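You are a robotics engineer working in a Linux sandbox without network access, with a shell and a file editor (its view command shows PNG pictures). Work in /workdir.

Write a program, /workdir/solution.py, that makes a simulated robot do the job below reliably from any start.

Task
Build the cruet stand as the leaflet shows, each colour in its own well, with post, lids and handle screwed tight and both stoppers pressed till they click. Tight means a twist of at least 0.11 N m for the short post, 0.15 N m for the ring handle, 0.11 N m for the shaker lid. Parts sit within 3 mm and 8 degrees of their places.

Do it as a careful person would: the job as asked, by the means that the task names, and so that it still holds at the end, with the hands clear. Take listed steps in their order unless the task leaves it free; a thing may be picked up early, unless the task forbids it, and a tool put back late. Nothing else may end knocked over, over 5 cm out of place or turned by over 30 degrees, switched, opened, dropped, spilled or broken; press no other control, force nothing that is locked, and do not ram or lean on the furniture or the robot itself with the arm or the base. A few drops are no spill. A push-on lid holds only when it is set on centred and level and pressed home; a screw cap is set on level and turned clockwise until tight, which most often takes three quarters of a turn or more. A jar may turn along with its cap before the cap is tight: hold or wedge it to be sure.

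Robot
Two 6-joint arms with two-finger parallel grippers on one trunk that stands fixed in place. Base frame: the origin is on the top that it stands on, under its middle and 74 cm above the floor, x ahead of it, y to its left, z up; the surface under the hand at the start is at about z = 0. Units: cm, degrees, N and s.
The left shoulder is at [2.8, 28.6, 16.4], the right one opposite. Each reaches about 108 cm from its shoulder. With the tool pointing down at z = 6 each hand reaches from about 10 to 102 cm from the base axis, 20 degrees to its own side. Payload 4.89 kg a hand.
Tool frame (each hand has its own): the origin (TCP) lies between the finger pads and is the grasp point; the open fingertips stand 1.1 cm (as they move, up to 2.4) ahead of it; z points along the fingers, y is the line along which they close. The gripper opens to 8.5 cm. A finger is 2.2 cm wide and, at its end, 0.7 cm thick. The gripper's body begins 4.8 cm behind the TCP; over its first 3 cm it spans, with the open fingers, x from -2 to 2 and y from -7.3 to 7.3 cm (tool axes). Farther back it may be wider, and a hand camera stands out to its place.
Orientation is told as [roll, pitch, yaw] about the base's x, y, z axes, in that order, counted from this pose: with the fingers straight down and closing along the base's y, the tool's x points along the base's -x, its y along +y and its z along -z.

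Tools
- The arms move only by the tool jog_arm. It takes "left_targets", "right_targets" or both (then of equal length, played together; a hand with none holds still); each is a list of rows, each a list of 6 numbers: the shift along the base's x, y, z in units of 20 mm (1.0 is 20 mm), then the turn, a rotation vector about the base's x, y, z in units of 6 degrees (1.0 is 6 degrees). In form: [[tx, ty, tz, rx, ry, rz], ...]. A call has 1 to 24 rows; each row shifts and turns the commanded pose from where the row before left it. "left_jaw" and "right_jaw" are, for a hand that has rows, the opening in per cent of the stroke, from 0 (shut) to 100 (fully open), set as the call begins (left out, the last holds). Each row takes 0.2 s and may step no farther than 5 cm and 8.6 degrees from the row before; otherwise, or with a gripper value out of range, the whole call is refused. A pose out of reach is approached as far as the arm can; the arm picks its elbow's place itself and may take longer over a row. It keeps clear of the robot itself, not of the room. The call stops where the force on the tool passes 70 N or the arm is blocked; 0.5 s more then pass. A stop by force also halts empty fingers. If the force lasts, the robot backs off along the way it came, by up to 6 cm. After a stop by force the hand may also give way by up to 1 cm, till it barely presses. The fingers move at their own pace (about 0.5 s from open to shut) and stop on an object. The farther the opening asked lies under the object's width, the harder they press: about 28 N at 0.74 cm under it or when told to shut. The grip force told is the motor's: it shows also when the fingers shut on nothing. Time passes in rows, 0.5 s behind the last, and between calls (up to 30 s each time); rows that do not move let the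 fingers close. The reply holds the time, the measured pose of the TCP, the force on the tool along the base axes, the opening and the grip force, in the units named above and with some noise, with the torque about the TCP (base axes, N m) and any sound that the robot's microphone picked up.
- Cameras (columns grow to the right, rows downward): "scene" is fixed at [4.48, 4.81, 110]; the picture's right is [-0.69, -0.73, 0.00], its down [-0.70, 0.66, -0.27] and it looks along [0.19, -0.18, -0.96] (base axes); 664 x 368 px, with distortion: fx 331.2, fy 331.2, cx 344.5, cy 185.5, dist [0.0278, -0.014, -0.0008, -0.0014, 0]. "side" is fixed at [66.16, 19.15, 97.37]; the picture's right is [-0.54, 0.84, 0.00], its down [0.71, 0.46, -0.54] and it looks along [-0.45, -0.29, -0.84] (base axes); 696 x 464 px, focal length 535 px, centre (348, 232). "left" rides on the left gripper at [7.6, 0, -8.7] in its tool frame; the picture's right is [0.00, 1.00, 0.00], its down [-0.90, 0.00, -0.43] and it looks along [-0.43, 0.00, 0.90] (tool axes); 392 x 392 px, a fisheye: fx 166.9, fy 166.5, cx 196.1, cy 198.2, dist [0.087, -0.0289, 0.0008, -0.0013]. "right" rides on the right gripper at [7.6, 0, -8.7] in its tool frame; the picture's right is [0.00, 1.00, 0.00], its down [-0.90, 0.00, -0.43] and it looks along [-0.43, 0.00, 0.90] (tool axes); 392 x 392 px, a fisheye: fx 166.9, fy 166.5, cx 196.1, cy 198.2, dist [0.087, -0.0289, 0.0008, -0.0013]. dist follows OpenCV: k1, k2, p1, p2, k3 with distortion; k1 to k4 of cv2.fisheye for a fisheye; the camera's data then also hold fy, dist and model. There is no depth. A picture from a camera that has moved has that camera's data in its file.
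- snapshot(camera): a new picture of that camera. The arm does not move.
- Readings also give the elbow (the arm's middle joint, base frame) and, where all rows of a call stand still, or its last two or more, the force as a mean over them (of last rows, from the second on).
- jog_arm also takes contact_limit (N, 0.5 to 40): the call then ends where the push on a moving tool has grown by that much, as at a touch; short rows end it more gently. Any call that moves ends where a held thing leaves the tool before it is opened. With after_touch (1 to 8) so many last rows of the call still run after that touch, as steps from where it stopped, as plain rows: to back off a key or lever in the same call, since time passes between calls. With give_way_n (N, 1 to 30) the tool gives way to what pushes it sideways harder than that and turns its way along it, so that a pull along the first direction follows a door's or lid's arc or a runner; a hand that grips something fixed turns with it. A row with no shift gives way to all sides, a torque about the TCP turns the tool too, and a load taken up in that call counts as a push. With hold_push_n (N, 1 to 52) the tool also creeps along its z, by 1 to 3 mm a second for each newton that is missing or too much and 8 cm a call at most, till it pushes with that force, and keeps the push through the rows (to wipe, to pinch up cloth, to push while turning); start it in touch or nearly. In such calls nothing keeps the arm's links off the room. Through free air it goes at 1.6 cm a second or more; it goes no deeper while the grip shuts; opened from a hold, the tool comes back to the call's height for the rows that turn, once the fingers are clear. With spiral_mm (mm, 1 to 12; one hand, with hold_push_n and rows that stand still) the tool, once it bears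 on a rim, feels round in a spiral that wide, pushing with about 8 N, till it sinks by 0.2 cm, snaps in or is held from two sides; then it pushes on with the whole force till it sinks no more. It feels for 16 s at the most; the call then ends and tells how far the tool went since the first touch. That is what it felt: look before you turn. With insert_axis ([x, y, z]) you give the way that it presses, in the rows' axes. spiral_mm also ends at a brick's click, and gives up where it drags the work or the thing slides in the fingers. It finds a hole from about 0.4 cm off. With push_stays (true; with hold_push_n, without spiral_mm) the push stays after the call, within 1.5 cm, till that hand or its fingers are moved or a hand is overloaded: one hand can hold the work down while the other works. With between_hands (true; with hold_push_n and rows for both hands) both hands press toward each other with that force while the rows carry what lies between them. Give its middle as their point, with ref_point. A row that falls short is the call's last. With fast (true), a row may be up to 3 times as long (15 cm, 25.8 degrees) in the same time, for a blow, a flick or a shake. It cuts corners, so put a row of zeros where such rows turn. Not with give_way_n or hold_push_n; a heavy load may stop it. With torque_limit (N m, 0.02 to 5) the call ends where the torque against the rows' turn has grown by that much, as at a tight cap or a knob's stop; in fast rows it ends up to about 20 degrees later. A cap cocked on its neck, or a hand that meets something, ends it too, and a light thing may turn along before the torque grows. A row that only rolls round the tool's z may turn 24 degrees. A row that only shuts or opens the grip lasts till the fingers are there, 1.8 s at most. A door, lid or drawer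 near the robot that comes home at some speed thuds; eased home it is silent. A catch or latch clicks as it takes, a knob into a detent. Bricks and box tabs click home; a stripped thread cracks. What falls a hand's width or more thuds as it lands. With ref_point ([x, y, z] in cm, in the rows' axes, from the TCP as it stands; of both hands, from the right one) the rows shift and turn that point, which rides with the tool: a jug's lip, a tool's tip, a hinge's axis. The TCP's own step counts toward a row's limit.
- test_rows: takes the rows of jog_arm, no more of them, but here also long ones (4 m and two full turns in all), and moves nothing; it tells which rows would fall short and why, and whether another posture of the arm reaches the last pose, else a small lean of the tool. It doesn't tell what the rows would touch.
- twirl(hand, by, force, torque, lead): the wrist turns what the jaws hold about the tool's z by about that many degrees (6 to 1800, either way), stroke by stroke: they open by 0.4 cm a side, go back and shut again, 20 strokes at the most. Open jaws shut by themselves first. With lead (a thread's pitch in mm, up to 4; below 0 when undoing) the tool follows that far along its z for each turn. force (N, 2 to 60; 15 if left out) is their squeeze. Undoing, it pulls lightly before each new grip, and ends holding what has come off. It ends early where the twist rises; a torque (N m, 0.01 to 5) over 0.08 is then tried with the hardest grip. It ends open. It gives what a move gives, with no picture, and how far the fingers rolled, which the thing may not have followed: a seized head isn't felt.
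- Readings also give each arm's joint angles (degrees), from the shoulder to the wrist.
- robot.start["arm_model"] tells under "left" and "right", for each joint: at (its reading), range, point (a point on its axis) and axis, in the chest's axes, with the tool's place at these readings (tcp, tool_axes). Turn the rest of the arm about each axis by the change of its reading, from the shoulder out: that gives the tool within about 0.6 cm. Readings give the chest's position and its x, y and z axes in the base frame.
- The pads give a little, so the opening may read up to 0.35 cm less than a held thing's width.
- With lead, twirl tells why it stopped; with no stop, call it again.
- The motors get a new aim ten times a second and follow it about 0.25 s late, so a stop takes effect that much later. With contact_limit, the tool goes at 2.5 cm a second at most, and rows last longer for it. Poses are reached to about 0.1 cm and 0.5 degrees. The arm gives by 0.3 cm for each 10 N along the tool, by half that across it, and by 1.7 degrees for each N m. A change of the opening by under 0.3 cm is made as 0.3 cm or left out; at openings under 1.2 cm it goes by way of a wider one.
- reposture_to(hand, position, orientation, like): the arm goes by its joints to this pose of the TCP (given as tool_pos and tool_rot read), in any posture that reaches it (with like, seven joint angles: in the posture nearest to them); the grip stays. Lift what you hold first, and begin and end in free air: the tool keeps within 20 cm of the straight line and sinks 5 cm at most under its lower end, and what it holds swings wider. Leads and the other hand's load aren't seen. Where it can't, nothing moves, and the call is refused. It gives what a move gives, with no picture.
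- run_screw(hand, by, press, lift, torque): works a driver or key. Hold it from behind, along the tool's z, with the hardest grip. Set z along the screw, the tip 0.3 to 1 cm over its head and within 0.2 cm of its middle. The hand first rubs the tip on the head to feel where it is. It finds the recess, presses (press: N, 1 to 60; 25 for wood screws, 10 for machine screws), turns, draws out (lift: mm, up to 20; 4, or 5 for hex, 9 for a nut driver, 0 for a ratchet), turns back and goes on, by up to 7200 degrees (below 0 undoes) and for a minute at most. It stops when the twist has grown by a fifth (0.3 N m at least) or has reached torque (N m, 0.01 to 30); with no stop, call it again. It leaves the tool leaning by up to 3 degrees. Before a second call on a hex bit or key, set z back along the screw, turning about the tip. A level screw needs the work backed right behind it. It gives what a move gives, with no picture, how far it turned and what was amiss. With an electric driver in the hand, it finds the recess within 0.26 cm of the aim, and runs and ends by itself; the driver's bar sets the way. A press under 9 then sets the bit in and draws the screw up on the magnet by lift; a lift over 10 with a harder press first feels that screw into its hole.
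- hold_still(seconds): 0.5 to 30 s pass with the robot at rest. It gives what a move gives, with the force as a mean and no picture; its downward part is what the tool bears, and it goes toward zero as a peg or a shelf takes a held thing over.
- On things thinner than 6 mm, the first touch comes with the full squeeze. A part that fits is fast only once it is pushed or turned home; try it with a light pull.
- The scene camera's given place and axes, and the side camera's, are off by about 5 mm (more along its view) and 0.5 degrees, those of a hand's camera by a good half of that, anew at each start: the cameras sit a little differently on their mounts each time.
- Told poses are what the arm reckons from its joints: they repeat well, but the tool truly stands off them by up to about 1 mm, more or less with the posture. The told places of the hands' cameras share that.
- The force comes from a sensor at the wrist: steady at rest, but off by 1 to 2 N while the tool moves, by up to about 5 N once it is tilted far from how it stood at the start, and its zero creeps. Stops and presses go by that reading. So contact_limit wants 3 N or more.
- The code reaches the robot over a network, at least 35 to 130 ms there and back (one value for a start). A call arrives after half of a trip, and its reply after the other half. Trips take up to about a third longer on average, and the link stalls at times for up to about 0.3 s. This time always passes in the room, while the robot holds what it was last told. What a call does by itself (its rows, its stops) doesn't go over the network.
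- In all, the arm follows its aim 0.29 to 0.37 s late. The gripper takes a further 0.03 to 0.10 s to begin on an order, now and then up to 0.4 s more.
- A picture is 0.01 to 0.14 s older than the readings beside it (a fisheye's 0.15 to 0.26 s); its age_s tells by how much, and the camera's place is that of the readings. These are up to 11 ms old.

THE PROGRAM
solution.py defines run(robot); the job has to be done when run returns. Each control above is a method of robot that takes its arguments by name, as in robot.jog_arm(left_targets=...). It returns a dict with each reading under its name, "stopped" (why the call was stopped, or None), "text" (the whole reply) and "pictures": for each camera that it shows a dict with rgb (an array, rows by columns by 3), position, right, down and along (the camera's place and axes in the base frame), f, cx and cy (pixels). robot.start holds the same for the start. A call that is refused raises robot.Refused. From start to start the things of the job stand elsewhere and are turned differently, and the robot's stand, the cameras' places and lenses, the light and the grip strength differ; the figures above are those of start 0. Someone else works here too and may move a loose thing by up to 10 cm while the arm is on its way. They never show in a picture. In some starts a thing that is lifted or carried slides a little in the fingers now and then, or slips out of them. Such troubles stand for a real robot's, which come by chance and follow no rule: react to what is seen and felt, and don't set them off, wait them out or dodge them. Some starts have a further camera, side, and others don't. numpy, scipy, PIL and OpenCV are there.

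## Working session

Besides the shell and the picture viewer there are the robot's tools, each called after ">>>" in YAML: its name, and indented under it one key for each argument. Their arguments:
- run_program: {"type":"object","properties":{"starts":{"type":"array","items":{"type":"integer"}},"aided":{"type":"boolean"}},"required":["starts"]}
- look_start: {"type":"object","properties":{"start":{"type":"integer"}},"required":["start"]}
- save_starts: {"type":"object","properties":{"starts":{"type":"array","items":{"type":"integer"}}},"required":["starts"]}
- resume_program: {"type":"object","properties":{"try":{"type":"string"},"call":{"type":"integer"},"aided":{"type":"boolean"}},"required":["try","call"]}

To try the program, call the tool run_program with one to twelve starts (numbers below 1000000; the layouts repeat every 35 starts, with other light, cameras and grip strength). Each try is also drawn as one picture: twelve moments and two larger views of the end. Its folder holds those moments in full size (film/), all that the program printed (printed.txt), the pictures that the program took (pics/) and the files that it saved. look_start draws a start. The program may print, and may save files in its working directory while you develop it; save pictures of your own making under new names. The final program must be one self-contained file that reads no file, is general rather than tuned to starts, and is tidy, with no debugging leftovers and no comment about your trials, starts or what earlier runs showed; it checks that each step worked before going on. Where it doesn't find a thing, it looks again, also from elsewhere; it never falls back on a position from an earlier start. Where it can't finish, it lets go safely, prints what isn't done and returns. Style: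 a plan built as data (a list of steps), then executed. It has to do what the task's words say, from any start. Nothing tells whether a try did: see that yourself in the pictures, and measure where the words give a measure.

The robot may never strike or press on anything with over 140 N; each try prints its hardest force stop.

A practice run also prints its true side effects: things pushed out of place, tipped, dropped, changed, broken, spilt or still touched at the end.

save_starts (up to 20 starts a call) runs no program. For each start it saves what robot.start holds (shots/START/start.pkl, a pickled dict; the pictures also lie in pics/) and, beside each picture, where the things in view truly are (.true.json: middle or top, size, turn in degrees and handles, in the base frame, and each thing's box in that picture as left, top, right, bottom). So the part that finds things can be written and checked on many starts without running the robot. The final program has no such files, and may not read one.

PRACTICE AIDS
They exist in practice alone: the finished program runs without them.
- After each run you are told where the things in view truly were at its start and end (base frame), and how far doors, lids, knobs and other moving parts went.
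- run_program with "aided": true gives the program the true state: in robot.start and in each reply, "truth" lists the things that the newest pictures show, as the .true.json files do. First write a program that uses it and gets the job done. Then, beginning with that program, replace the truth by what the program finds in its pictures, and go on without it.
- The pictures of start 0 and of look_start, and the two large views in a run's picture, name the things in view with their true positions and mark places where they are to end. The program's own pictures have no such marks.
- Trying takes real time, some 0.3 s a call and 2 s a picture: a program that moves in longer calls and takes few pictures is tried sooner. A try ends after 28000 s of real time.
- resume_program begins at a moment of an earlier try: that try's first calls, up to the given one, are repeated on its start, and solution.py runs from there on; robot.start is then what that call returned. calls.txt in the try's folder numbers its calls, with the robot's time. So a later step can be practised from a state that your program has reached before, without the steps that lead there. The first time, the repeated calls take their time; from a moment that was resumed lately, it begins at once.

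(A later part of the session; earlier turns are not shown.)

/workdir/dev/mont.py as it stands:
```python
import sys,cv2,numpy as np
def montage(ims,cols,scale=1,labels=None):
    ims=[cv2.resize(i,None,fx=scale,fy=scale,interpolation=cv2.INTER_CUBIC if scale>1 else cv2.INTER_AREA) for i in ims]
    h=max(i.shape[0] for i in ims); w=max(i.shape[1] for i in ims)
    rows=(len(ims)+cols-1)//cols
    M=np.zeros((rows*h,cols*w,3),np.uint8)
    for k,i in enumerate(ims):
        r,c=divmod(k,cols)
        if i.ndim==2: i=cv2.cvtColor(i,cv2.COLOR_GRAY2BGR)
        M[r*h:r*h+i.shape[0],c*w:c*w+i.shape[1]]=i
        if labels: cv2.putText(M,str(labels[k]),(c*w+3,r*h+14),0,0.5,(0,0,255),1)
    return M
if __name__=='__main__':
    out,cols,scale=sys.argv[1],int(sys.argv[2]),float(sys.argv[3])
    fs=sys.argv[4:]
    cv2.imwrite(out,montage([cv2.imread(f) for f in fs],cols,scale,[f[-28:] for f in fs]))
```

View /workdir/tmp/m.png

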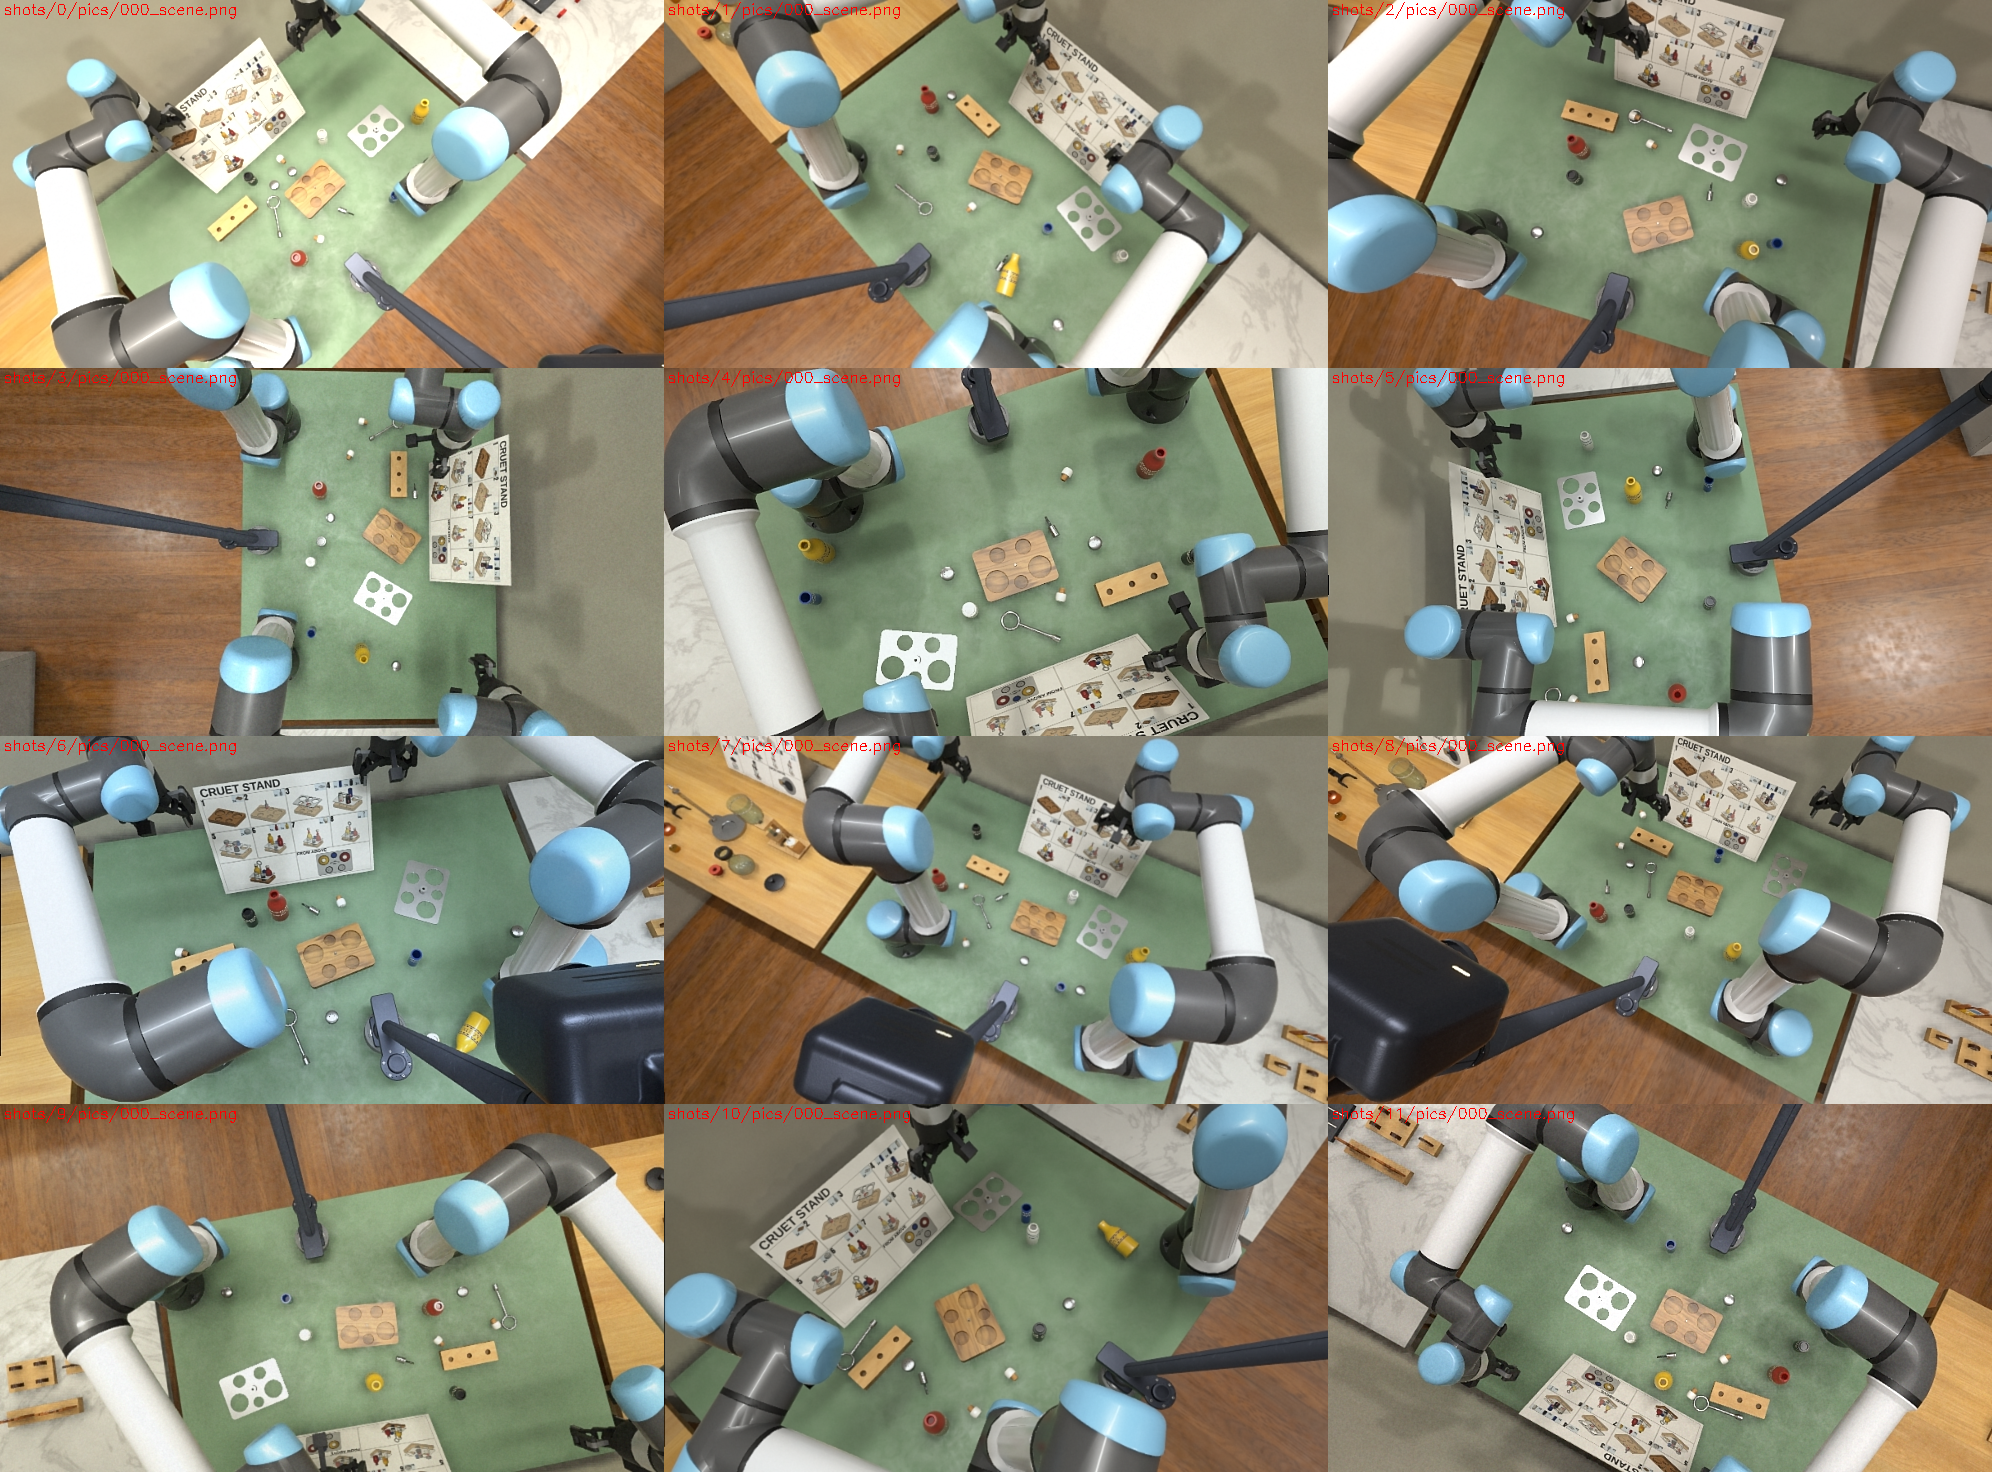

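```bash
cd /workdir; cat > dev/truth.py <<'E'
import json,glob
def truth(s):
    T={}
    for f in sorted(glob.glob(f'/workdir/shots/{s}/pics/*.true.json')):
        for t in json.load(open(f))['things']:
            T[(t['name'],tuple(t['centre']))]=t
    return [T[k] for k in sorted(T)]
E
python3 -c "
import sys; sys.path.insert(0,'dev')
from truth import truth
import numpy as np, collections
by=collections.defaultdict(list)
for s in range(35):
    T=truth(s)
    if len(T)!=15: print(s,len(T))
    for t in T: by[t['name']].append((s,t))
for n,L in by.items():
    c=np.array([t['centre'] for s,t in L])
    print(n,len(L),c.min(0),c.max(0),set(tuple(t['size']) for s,t in L),collections.Counter((t['tilt'],t['centre'][2]) for s,t in L))
    if n in('cruet stand foot','guard plate','leaflet','parts block'): print('    ',[(round(t['centre'][0]),round(t['centre'][1]),int(t['yaw'])) for s,t in L])
    if 'cruet' in n and 'st' not in n or 'shaker' in n or 'cup' in n: print('     lying',[s for s,t in L if t['tilt']>10])
for s in (0,35,1,36): print(s,[(t['name'][:5],t['centre'][:2],t['yaw']) for t in truth(s)][:6])
"
cat > dev/plot_layouts.py <<'E'
import sys; sys.path.insert(0,'/workdir/dev')
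from truth import truth
import numpy as np, cv2
from mont import montage
ims=[]
S=3.2
col={'oil':(0,200,255),'vin':(0,0,220),'sal':(255,255,255),'pep':(0,0,0),'too':(255,0,0)}
for s in range(35):
    im=np.full((int(85*S),int(125*S),3),(110,150,110),np.uint8)
    P=lambda x,y:(int((62.5-y)*S),int((80-x)*S))
    for b in ((6,42),(6,-42)): cv2.circle(im,P(*b),int(7.5*S),(60,60,60),-1)
    for t in truth(s):
        x,y,z=t['centre']; a=np.radians(t['yaw']); c=col.get(t['name'][:3],(200,200,200))
        u=np.array([np.cos(a),np.sin(a)]); v=np.array([-u[1],u[0]])
        if t['tilt']>45:
            L,W=t['size'][2],t['size'][0]
            if 'stopper' in t['name']: c=(100,180,255)
            pts=[np.array([x,y])+i*W/2*u+j*L/2*v for i,j in((1,1),(1,-1),(-1,-1),(-1,1))]
            cv2.polylines(im,[np.array([P(*p) for p in pts])],True,c,1)
        elif t['size'][0]>10:
            pts=[np.array([x,y])+i*t['size'][0]/2*u+j*t['size'][1]/2*v for i,j in((1,1),(1,-1),(-1,-1),(-1,1))]
            cv2.polylines(im,[np.array([P(*p) for p in pts])],True,(0,100,200) if 'foot' in t['name'] else c,2)
        else: cv2.circle(im,P(x,y),int(t['size'][0]/2*S),c,-1)
    ims.append(im)
cv2.imwrite('/workdir/tmp/m.png',montage(ims,5,1,list(range(35))))
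E
python3 dev/plot_layouts.py
```

```text
22 16
cruet stand foot 35 [ 19.9 -20.6   1.6] [46.7 32.   1.6] {(17.6, 12.4, 3.2)} Counter({(0, 1.6): 35})
     [(32, -8, -88), (38, 3, 112), (23, -5, 121), (46, 2, -36), (35, -6, -90), (36, -2, -46), (22, 8, -78), (32, 2, 95), (37, 0, -84), (28, 11, -96), (37, 13, 157), (28, 2, 91), (36, 9, -4), (26, 32, 147), (30, -10, 157), (41, 8, -134), (32, 6, -83), (35, 5, -93), (43, -3, -161), (34, 10, -89), (45, -21, 158), (20, 6, -79), (32, 8, 81), (47, -6, 174), (40, 15, 5), (24, 15, 4), (43, 7, -16), (35, -3, -93), (35, 6, -83), (35, 10, -90), (37, -1, -163), (29, 5, -89), (36, -6, 176), (28, 14, 20), (33, 3, -175)]
cruet stopper 70 [ 11.8 -15.4   1.2] [57.7 49.   1.3] {(2.5, 2.5, 3.3)} Counter({(90, 1.3): 68, (93, 1.3): 1, (90, 1.2): 1})
guard plate 35 [ 10.1 -47.2   0.9] [58.7  5.   0.9] {(17.6, 12.4, 1.8)} Counter({(0, 0.9): 35})
     [(33, -38, 91), (49, -26, -97), (48, -14, -98), (43, -20, -30), (48, -34, -114), (49, -26, -84), (36, -19, 153), (40, -20, -7), (59, -27, 3), (40, -25, -79), (58, -18, -92), (34, -23, 86), (39, -20, -175), (48, -19, 115), (45, -37, -173), (40, -23, 75), (31, -34, -104), (52, 5, -90), (41, -29, -5), (51, -26, -124), (46, -45, 50), (41, -24, -103), (41, -30, 30), (45, -27, 170), (42, -28, 104), (48, -17, -179), (46, -20, 31), (39, -26, 165), (48, -23, -169), (10, -26, 77), (12, -17, -50), (38, -16, 137), (49, -35, -55), (40, -12, 121), (45, -47, 37)]
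leaflet 35 [ 54.4 -17.   13.3] [71.8 21.4 13.3] {(42.0, 19.3, 26.5)} Counter({(0, 13.3): 35})
     [(64, -3, -87), (69, 0, -90), (71, -1, -92), (69, 7, -90), (69, -5, -89), (70, -8, -87), (54, 14, -90), (65, 1, -92), (69, 6, -90), (66, 2, -92), (71, 14, -89), (61, -1, -90), (68, 3, -97), (68, 1, -91), (65, -4, -86), (66, 9, -89), (65, 14, -91), (70, 21, -89), (69, -1, -90), (69, 21, -84), (70, -14, -86), (64, -2, -96), (62, 13, -81), (69, -7, -92), (70, 10, -85), (68, 13, -97), (69, 14, -90), (72, 5, -90), (70, -3, -89), (70, 7, -93), (70, 4, -89), (63, 3, -86), (72, 2, -90), (69, 10, -94), (71, -17, -88)]
oil cruet 35 [ -5.  -55.5   2.5] [52.9 15.2  5.9] {(5.0, 5.0, 11.8)} Counter({(0, 5.9): 31, (90, 2.5): 4})
     lying [1, 6, 10, 22]
parts block 35 [25.4 13.5  1.2] [50.9 41.4  1.2] {(16.0, 5.6, 2.4)} Counter({(0, 1.2): 35})
     [(43, 18, -90), (48, 24, -90), (48, 24, -90), (48, 24, -90), (48, 18, -90), (48, 24, -90), (25, 41, -82), (43, 28, -90), (48, 24, -90), (43, 38, -90), (48, 34, -90), (40, 25, -80), (48, 28, -90), (48, 24, -90), (43, 18, -90), (43, 28, -90), (43, 34, -90), (47, 41, -104), (48, 24, -90), (48, 34, -90), (48, 14, -90), (43, 24, -90), (43, 34, -90), (48, 24, -90), (51, 33, -98), (50, 34, -91), (48, 34, -90), (48, 24, -90), (50, 22, -80), (48, 34, -90), (48, 34, -90), (43, 28, -90), (48, 24, -90), (48, 34, -90), (48, 14, -90)]
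pepper shaker 35 [  5.7 -10.8   3.5] [55.  48.8  3.5] {(3.4, 3.4, 7.0)} Counter({(0, 3.5): 35})
     lying []
ring handle 35 [ 3.3 -7.1  0.6] [65.7 56.3  0.6] {(4.8, 1.5, 14.5)} Counter({(92, 0.6): 35})
salt shaker 35 [ -4.3 -45.5   1.7] [50.  13.9  3.5] {(3.4, 3.4, 7.0)} Counter({(0, 3.5): 34, (90, 1.7): 1})
     lying [22]
shaker lid 70 [  6.1 -43.5   0.9] [56.5 57.9  0.9] {(3.3, 3.3, 1.7)} Counter({(0, 0.9): 70})
     lying []
short post 35 [ 19.1 -22.    0.9] [55.1 42.1  0.9] {(1.8, 1.8, 5.4)} Counter({(90, 0.9): 34, (91, 0.9): 1})
toothpick cup 35 [  9.2 -52.    3.1] [54.4  5.7  3.1] {(2.8, 2.8, 6.2)} Counter({(0, 3.1): 35})
     lying []
vinegar cruet 35 [11.5  2.8  5.9] [59.5 47.9  5.9] {(5.0, 5.0, 11.8)} Counter({(0, 5.9): 35})
     lying []
filter rod 1 [ 17.6 103.5   7.5] [ 17.6 103.5   7.5] {(3.4, 3.4, 11.7)} Counter({(0, 7.5): 1})
0 [('cruet', [32.1, -7.8], -88.0), ('cruet', [18.7, 2.6], 33.0), ('cruet', [47.8, -6.2], -176.0), ('guard', [33.3, -38.1], 91.0), ('leafl', [64.4, -3.1], -87.0), ('oil c', [26.3, -52.3], -41.0)]
35 [('cruet', [32.1, -7.8], -88.0), ('cruet', [18.7, 2.6], 33.0), ('cruet', [47.8, -6.2], -176.0), ('guard', [33.3, -38.1], 91.0), ('leafl', [64.4, -3.1], -87.0), ('oil c', [26.3, -52.3], -41.0)]
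1 [('cruet', [38.4, 2.7], 112.0), ('cruet', [21.6, 32.2], -135.0), ('cruet', [25.0, 2.0], -180.0), ('guard', [49.1, -25.8], -97.0), ('leafl', [68.9, -0.5], -90.0), ('oil c', [19.4, -20.9], -62.0)]
36 [('cruet', [38.4, 2.7], 112.0), ('cruet', [21.6, 32.2], -135.0), ('cruet', [25.0, 2.0], -180.0), ('guard', [49.1, -25.8], -97.0), ('leafl', [68.9, -0.5], -90.0), ('oil c', [19.4, -20.9], -62.0)]
```

View /workdir/tmp/m.png

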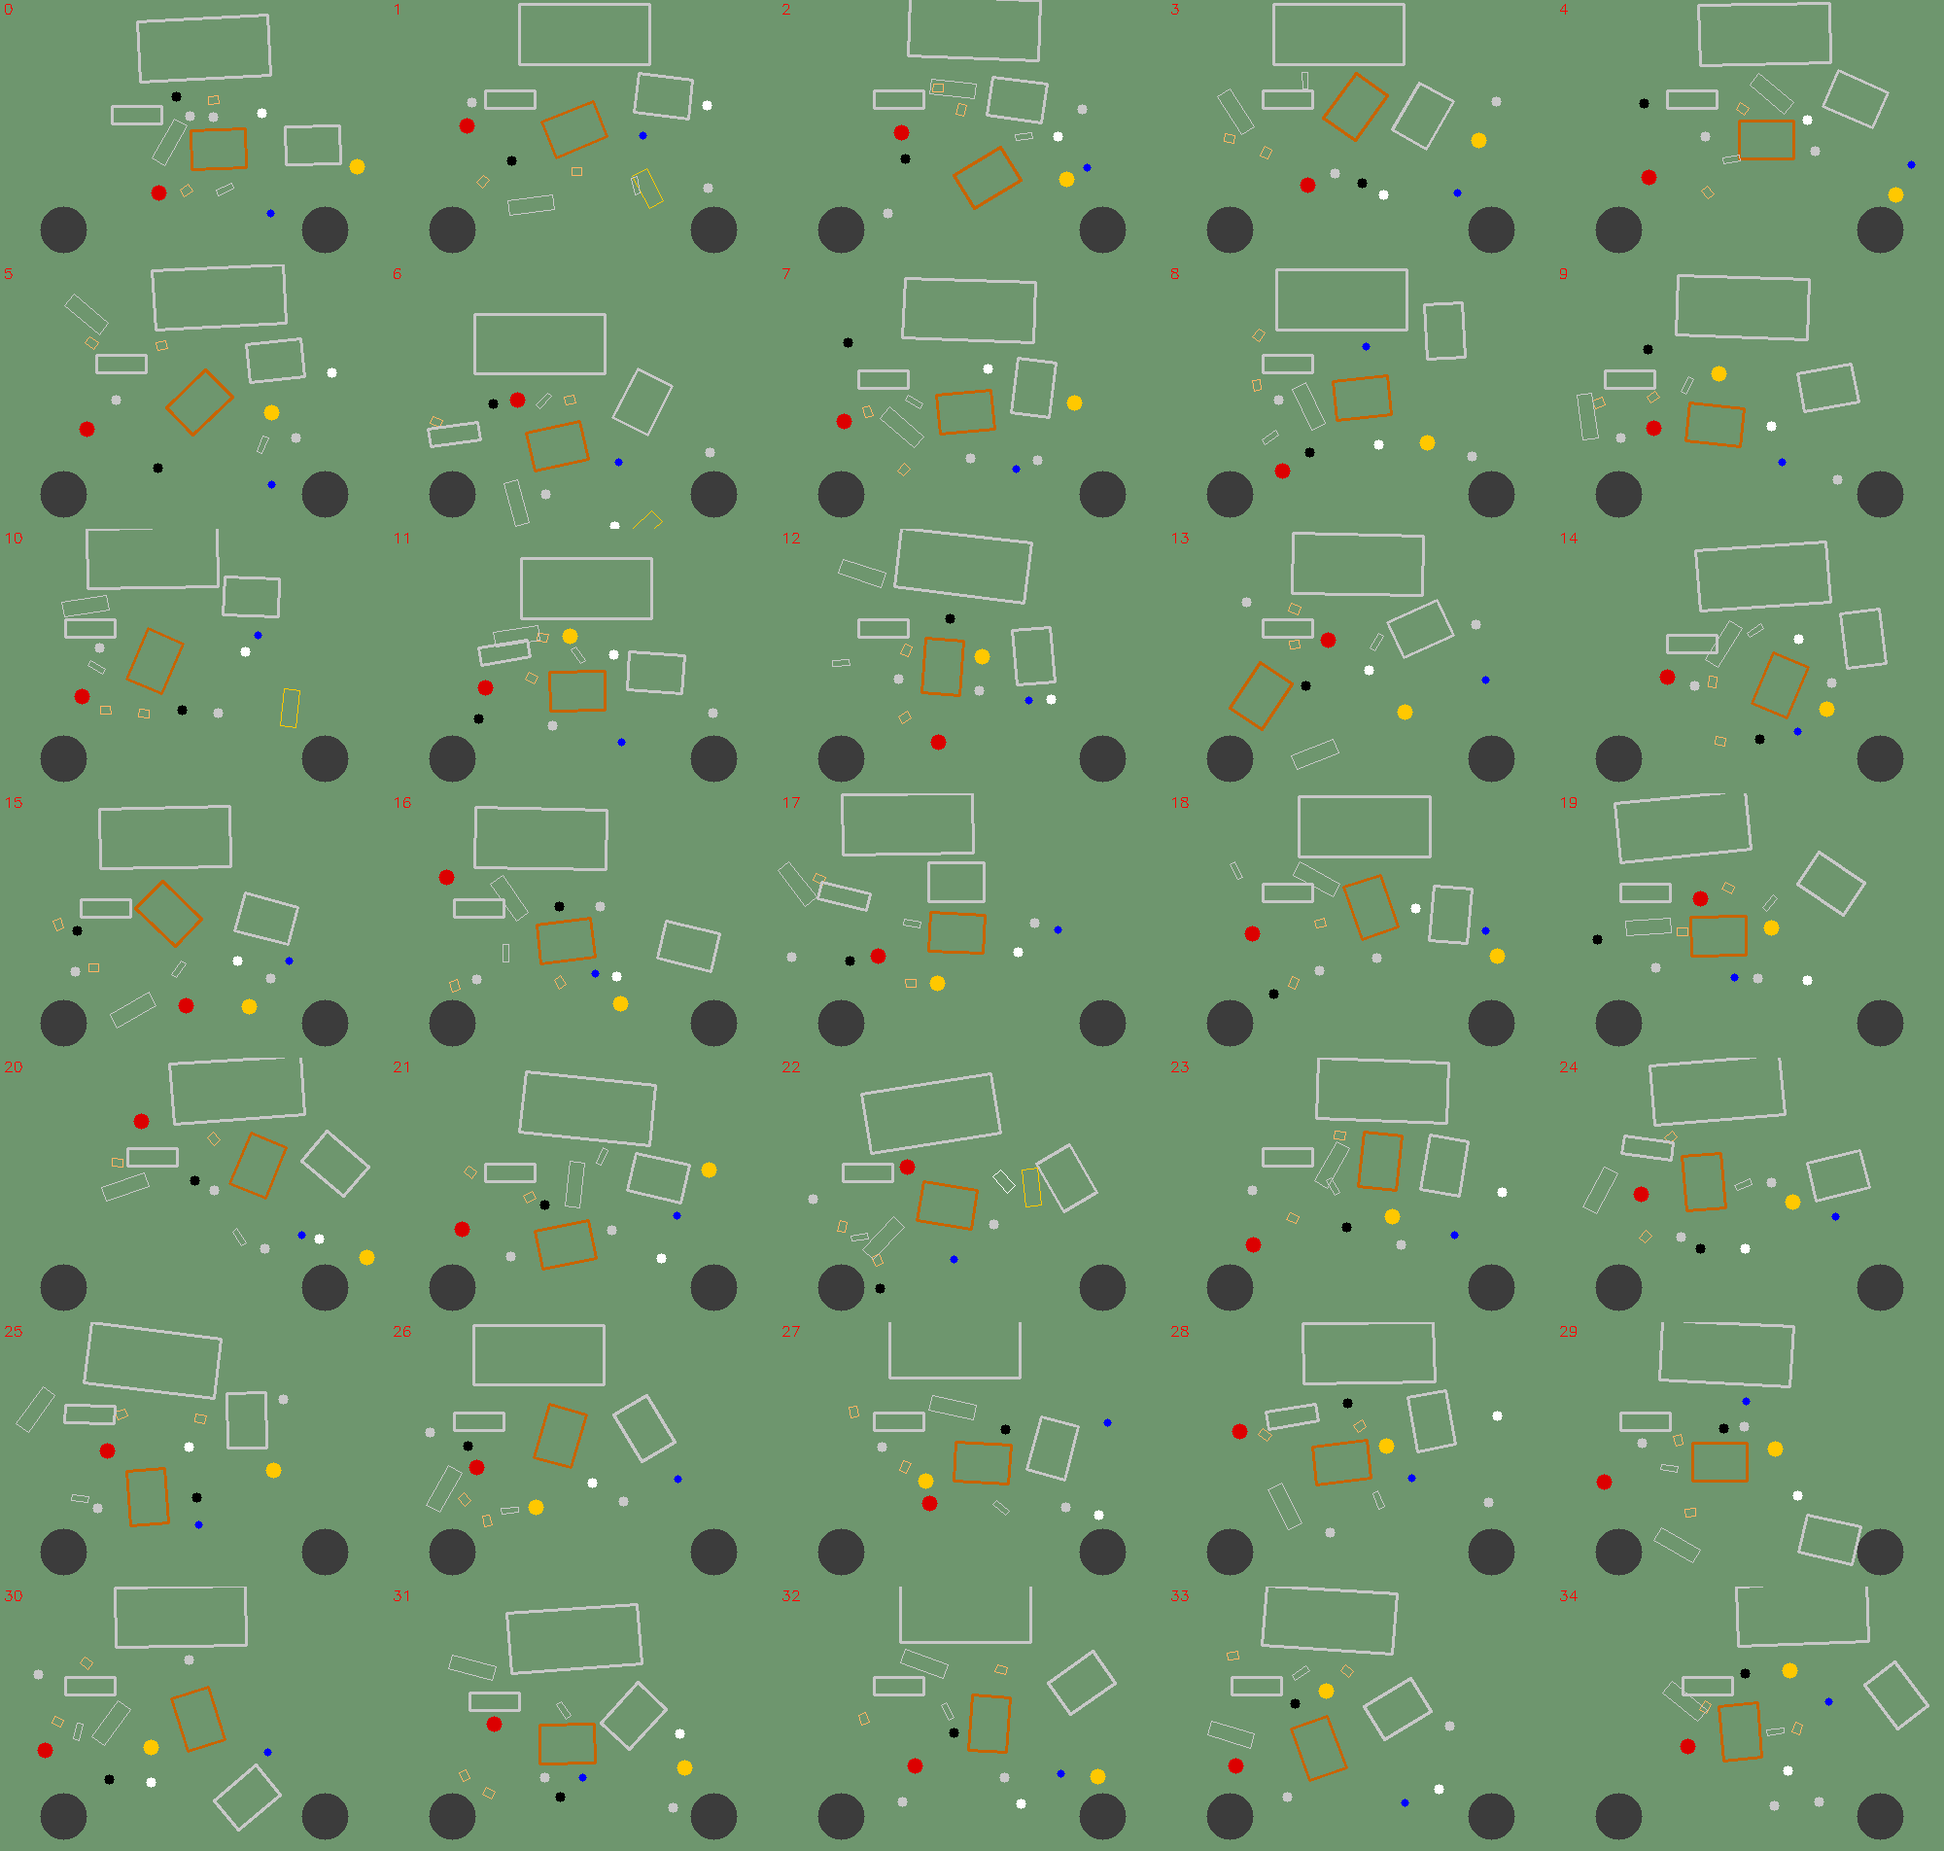

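```bash
cd /workdir; cat > dev/base0.py <<'E'
import numpy as np, pickle, time
from scipy.spatial.transform import Rotation as Rot
DOWN=np.diag([-1.,1,-1])
def rpy2R(r): return Rot.from_euler('xyz',r,degrees=True).as_matrix()@DOWN
class Bot:
    def __init__(s,robot):
        s.r=robot; s.last=robot.start; s.n=0
    def pose(s,h): return np.array(s.last[h+'_tool_pos']),rpy2R(s.last[h+'_tool_rot'])
    def move(s,h,p,R=None,jaw=None,step=4.5,**kw):
        p0,R0=s.pose(h)
        if R is None: R=R0
        d=np.array(p,float)-p0; w=Rot.from_matrix(R@R0.T).as_rotvec(degrees=True)
        n=max(1,int(np.ceil(max(np.linalg.norm(d)/step,np.linalg.norm(w)/8.4))))
        rows=[list(d/n/2)+list(w/n/6)]*n
        while rows:
            a={h+'_targets':[[float(x) for x in r] for r in rows[:24]]}
            if jaw is not None: a[h+'_jaw']=jaw
            s.last=s.r.jog_arm(**a,**kw); rows=rows[24:]
        print('move',h,np.round(p,2),'->',s.last[h+'_tool_pos'],s.last[h+'_tool_rot'],s.last['stopped'],s.last['clock'],list(s.last['pictures']))
        return s.last
    def snap(s,c):
        r=s.r.snapshot(camera=c); return r['pictures'][c]
E
cat dev/base0.py > solution.py; cat >> solution.py <<'E'
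def run(robot):
    b=Bot(robot)
    print([m for m in dir(robot) if not m.startswith('_')])
    b.move('left',[45,35,35])
    print(b.last['text'])
    b.move('right',[40,-15,35],rpy2R([0,-45,0]))
    # leaflet plane
    c=np.array([64.4,-3.1,13.3]); a=np.radians(3)
    n=np.array([-np.sin(np.radians(56))*np.cos(a),-np.sin(np.radians(56))*np.sin(a),np.cos(np.radians(56))])
    u=np.array([np.sin(a),-np.cos(a),0]); v=np.cross(n,u)
    print(n,u,v)
    R=rpy2R([0,-50,3])
    t=time.time()
    pics=[]
    for j in (7,-1,-9):
        for i in ((15,5,-5,-15) if j!=-1 else (-15,-5,5,15)):
            cam=c+u*i+v*j+n*14.5
            p=cam-R@np.array([7.6,0,-8.7])
            b.move('right',p,R)
            pics.append(b.snap('right'))
    print(time.time()-t)
    print(robot.snapshot(camera='right').keys())
    pickle.dump(pics,open('leaf.pkl','wb'))
    b.move('right',[40,-15,35],rpy2R([0,-45,0]))
E
```

```text
(no output)
```

>>> run_program:
  starts: [0]
  aided: true

```text
start 0: the program ran to its end; ended at 25 s after 28 calls; force stops 0; side effects: none; picture: runs/003_start0/film.png
truly, at the start (base frame, cm): cruet stand foot middle [32.1, -7.8, 1.6], turned -88.0 degrees; guard plate middle [33.3, -38.1, 0.9], turned 91.0 degrees; oil cruet middle [26.3, -52.3, 5.9], turned -41.0 degrees; vinegar cruet middle [18.0, 11.3, 5.9], turned -11.0 degrees; salt shaker middle [43.6, -21.8, 3.5], turned 21.0 degrees; pepper shaker middle [49.0, 5.9, 3.5], turned -46.0 degrees; toothpick cup middle [11.5, -24.4, 3.1], turned -57.0 degrees; short post middle [19.1, -9.9, 0.9], turned -156.0 degrees; ring handle middle [34.3, 7.9, 0.6], turned 60.0 degrees; shaker lid middle [42.2, -6.1, 0.9], turned 79.0 degrees; shaker lid middle [42.7, 1.4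, 0.9], turned -152.0 degrees; cruet stopper middle [47.8, -6.2, 1.3], turned -176.0 degrees; cruet stopper middle [18.7, 2.6, 1.3], turned 33.0 degrees; leaflet middle [64.4, -3.1, 13.3], turned -87.0 degrees; parts block middle [43.0, 18.5, 1.2], turned -90.0 degrees
truly, at the end (base frame, cm): cruet stand foot middle [32.1, -7.8, 1.6], turned -88.0 degrees; guard plate middle [33.3, -38.1, 0.9], turned 91.0 degrees; oil cruet middle [26.3, -52.3, 5.9], turned -41.0 degrees; vinegar cruet middle [18.0, 11.3, 5.9], turned -11.0 degrees; salt shaker middle [43.6, -21.8, 3.5], turned 21.0 degrees; pepper shaker middle [49.0, 5.9, 3.5], turned -46.0 degrees; toothpick cup middle [11.5, -24.4, 3.1], turned -57.0 degrees; short post middle [19.1, -9.9, 0.9], turned -156.0 degrees; ring handle middle [34.3, 7.9, 0.6], turned 60.0 degrees; shaker lid middle [42.2, -6.1, 0.9], turned 79.0 degrees; shaker lid middle [42.7, 1.4, 0.9], turned -152.0 degrees; cruet stopper middle [47.8, -6.2, 1.3], turned -176.0 degrees; cruet stopper middle [18.7, 2.6, 1.3], turned 33.0 degrees; leaflet middle [64.4, -3.1, 13.3], turned -87.0 degrees; parts block middle [43.0, 18.5, 1.2], turned -90.0 degrees
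['Refused', 'start']
move left [45 35 35] -> [44.91, 35.04, 35.04] [-0.3, -0.2, 0.0] None 2.1 []
clock: 2.1
left_tool_pos: [44.91, 35.04, 35.04]
left_tool_rot: [-0.3, -0.2, 0.0]
left_wrist_force: [0.4, 0.2, 0.0]
left_wrist_torque: [-0.01, 0.05, -0.01]
left_width: 8.53
left_grip_force: 0.1
left_joint angles: [-9.9, -16.5, 0.0, 103.5, 87.2, 89.6, -9.9]
left_elbow: [-5.79, 39.21, 57.17]
right_tool_pos: [54.64, -31.56, 34.78]
right_tool_rot: [0.0, 0.1, 0.0]
right_wrist_force: [-0.3, 0.0, -0.1]
right_wrist_torque: [0.01, -0.05, 0.02]
right_width: 8.53
right_grip_force: 0.0
right_joint angles: [-3.5, -1.7, 0.0, 91.5, 89.8, 90.0, -3.5]
right_elbow: [4.8, -41.19, 58.9]
left joints allow a turn about the tool's z of: [160.0, -180.0]
chest position: [-0.01, 0.01, 16.4]
chest axes: [[1.0, 0.0001, 0.0], [-0.0001, 1.0, 0.0], [0.0, 0.0, 1.0]]
move right [ 40 -15  35] -> [39.94, -15.0, 35.07] [0.2, -45.0, -0.4] None 3.9 []
[-0.82790141 -0.04338847  0.5591929 ] [ 0.05233596 -0.99862953  0.        ] [0.55842655 0.0292659  0.82903757]
move right [ 68.62 -17.9   27.44] -> [68.68, -17.92, 27.34] [0.1, -49.8, 3.0] None 5.9 []
move right [68.1  -7.91 27.44] -> [68.13, -7.98, 27.48] [-0.5, -50.3, 3.4] None 8.0 []
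move right [67.58  2.07 27.44] -> [67.56, 2.14, 27.46] [0.0, -49.9, 3.1] None 9.2 []
move right [67.05 12.06 27.44] -> [67.05, 12.05, 27.46] [-0.1, -49.9, 3.1] None 10.4 []
move right [62.59 11.83 20.81] -> [62.65, 11.93, 20.74] [0.1, -49.9, 3.1] None 12.3 []
move right [63.11  1.84 20.81] -> [63.06, 1.75, 20.87] [0.3, -50.2, 2.6] None 13.6 []
move right [63.63 -8.15 20.81] -> [63.62, -8.07, 20.77] [0.1, -50.0, 2.8] None 14.8 []
move right [ 64.16 -18.13  20.81] -> [64.14, -18.12, 20.77] [0.0, -50.0, 3.1] None 16.1 []
move right [ 59.69 -18.37  14.18] -> [59.73, -18.33, 14.24] [0.0, -50.1, 3.0] None 17.1 []
move right [59.17 -8.38 14.18] -> [59.14, -8.33, 14.15] [-0.3, -50.0, 3.0] None 18.4 []
move right [58.64  1.61 14.18] -> [58.6, 1.53, 14.15] [-0.3, -49.9, 3.0] None 19.7 []
move right [58.12 11.59 14.18] -> [58.16, 11.57, 14.21] [-0.1, -50.0, 3.6] None 21.7 []
8.548434495925903
dict_keys(['stopped', 'text', 'taken', 'truth', 'pictures'])
move right [ 40 -15  35] -> [40.0, -14.92, 34.95] [0.6, -45.1, -0.4] None 25.1 []
```

```bash
cd /workdir; ls -R runs/003_start0 | head -80; cat runs/003_start0/calls.txt | cut -c1-200 | head; cat > dev/cam.py <<'E'
import numpy as np, cv2
def project(pic,P):
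    P=np.asarray(P,float); d=P-pic['position']
    x=d@pic['right']; y=d@pic['down']; z=d@pic['along']
    k=pic.get('dist'); m=pic.get('model')
    if m=='fisheye':
        r=np.hypot(x,y)+1e-9; th=np.arctan2(r,z); t2=th*th
        s=th*(1+t2*(k[0]+t2*(k[1]+t2*(k[2]+t2*k[3]))))/r
        a,b=x*s,y*s
    else:
        a,b=x/z,y/z
        if k is not None:
            r2=a*a+b*b; g=1+r2*(k[0]+r2*(k[1]+r2*k[4]))
            a,b=a*g+2*k[2]*a*b+k[3]*(r2+2*a*a),b*g+k[2]*(r2+2*b*b)+2*k[3]*a*b
    return np.stack([pic['cx']+pic['f']*a,pic['cy']+pic.get('fy',pic['f'])*b],-1)
def rectify(pic,o,u,v,w,h,res):
    i,j=np.meshgrid((np.arange(int(w*res))+.5)/res-w/2,(np.arange(int(h*res))+.5)/res-h/2)
    P=np.asarray(o)+i[...,None]*np.asarray(u)+j[...,None]*np.asarray(v)
    q=project(pic,P).astype(np.float32)
    return cv2.remap(np.ascontiguousarray(pic['rgb'][...,::-1]),q[...,0],q[...,1],cv2.INTER_CUBIC)
E
python3 - <<'E'
import sys; sys.path.insert(0,'/workdir/dev')
from cam import *; from mont import montage
import pickle
pics=pickle.load(open('/workdir/runs/003_start0/leaf.pkl','rb'))
cv2.imwrite('/workdir/tmp/m.png',montage([np.ascontiguousarray(p['rgb'][::-1,::-1,::-1]) for p in pics],4,1.25))
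E
```

```text
runs/003_start0:
calls.txt
film
film.png
leaf.pkl
pics
printed.txt
solution.py

runs/003_start0/film:
00_0s.png
01_0s.png
02_6s.png
03_6s.png
04_12s.png
05_12s.png
06_18s.png
07_18s.png
08_25s.png
09_25s.png
10_25s.png
11_25s.png

runs/003_start0/pics:
000_left.json
000_left.png
000_right.json
000_right.png
000_scene.json
000_scene.png
000_side.json
000_side.png
005_right.json
005_right.png
007_right.json
007_right.png
009_right.json
009_right.png
011_right.json
011_right.png
014_right.json
014_right.png
016_right.json
016_right.png
018_right.json
018_right.png
020_right.json
020_right.png
022_right.json
022_right.png
025_right.json
025_right.png
027_right.json
027_right.png
029_right.json
029_right.png
030_right.json
030_right.png
1 2.1 s jog_arm
2 3.9 s jog_arm
3 5.9 s jog_arm
4 5.9 s snapshot
5 8.0 s jog_arm
6 8.0 s snapshot
7 9.2 s jog_arm
8 9.2 s snapshot
9 10.4 s jog_arm
10 10.5 s snapshot
```

View /workdir/tmp/m.png

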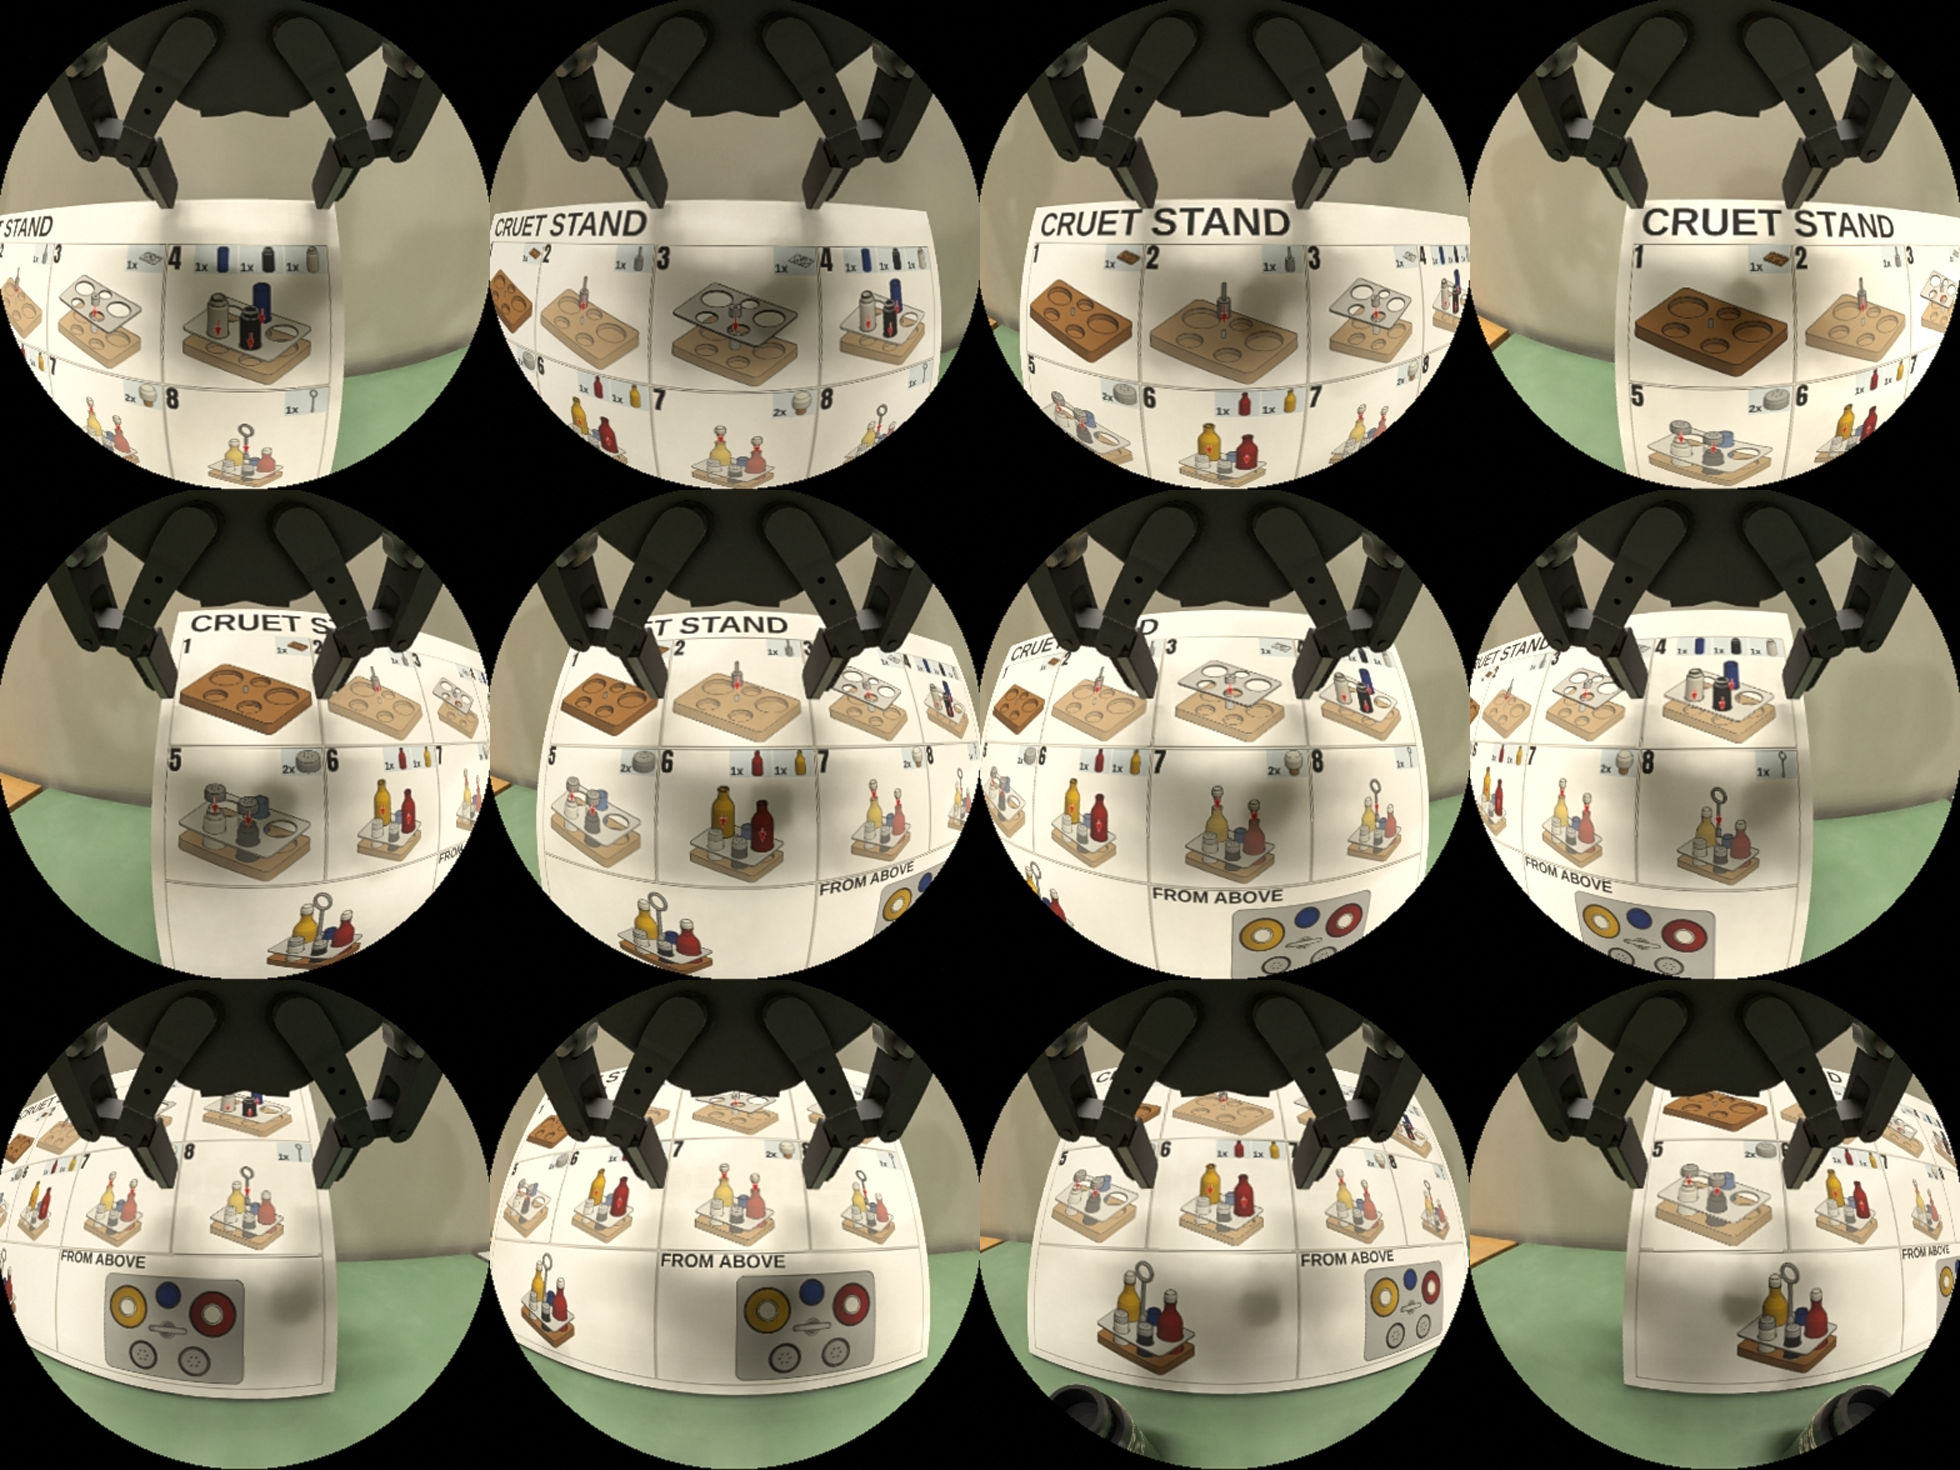

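```bash
cd /workdir; python3 - <<'E'
import sys; sys.path.insert(0,'/workdir/dev')
from cam import *; from mont import montage; from truth import truth
import pickle
ims=[]
for s in range(40):
    d=pickle.load(open(f'shots/{s}/start.pkl','rb'))
    t=[t for t in truth(s) if t['name']=='leaflet'][0]
    c=np.array(t['centre']); a=np.radians(t['yaw']+90); k=np.radians(60)
    n=np.array([-np.sin(k)*np.cos(a),-np.sin(k)*np.sin(a),np.cos(k)])
    u=np.array([np.sin(a),-np.cos(a),0]); v=np.cross(n,u)
    ims.append(rectify(d['pictures']['scene'],c+n*1.5,u,-v,44,32,7))
cv2.imwrite('/workdir/tmp/m.png',montage(ims,6,1,list(range(40))))
E
```

```text
(no output)
```

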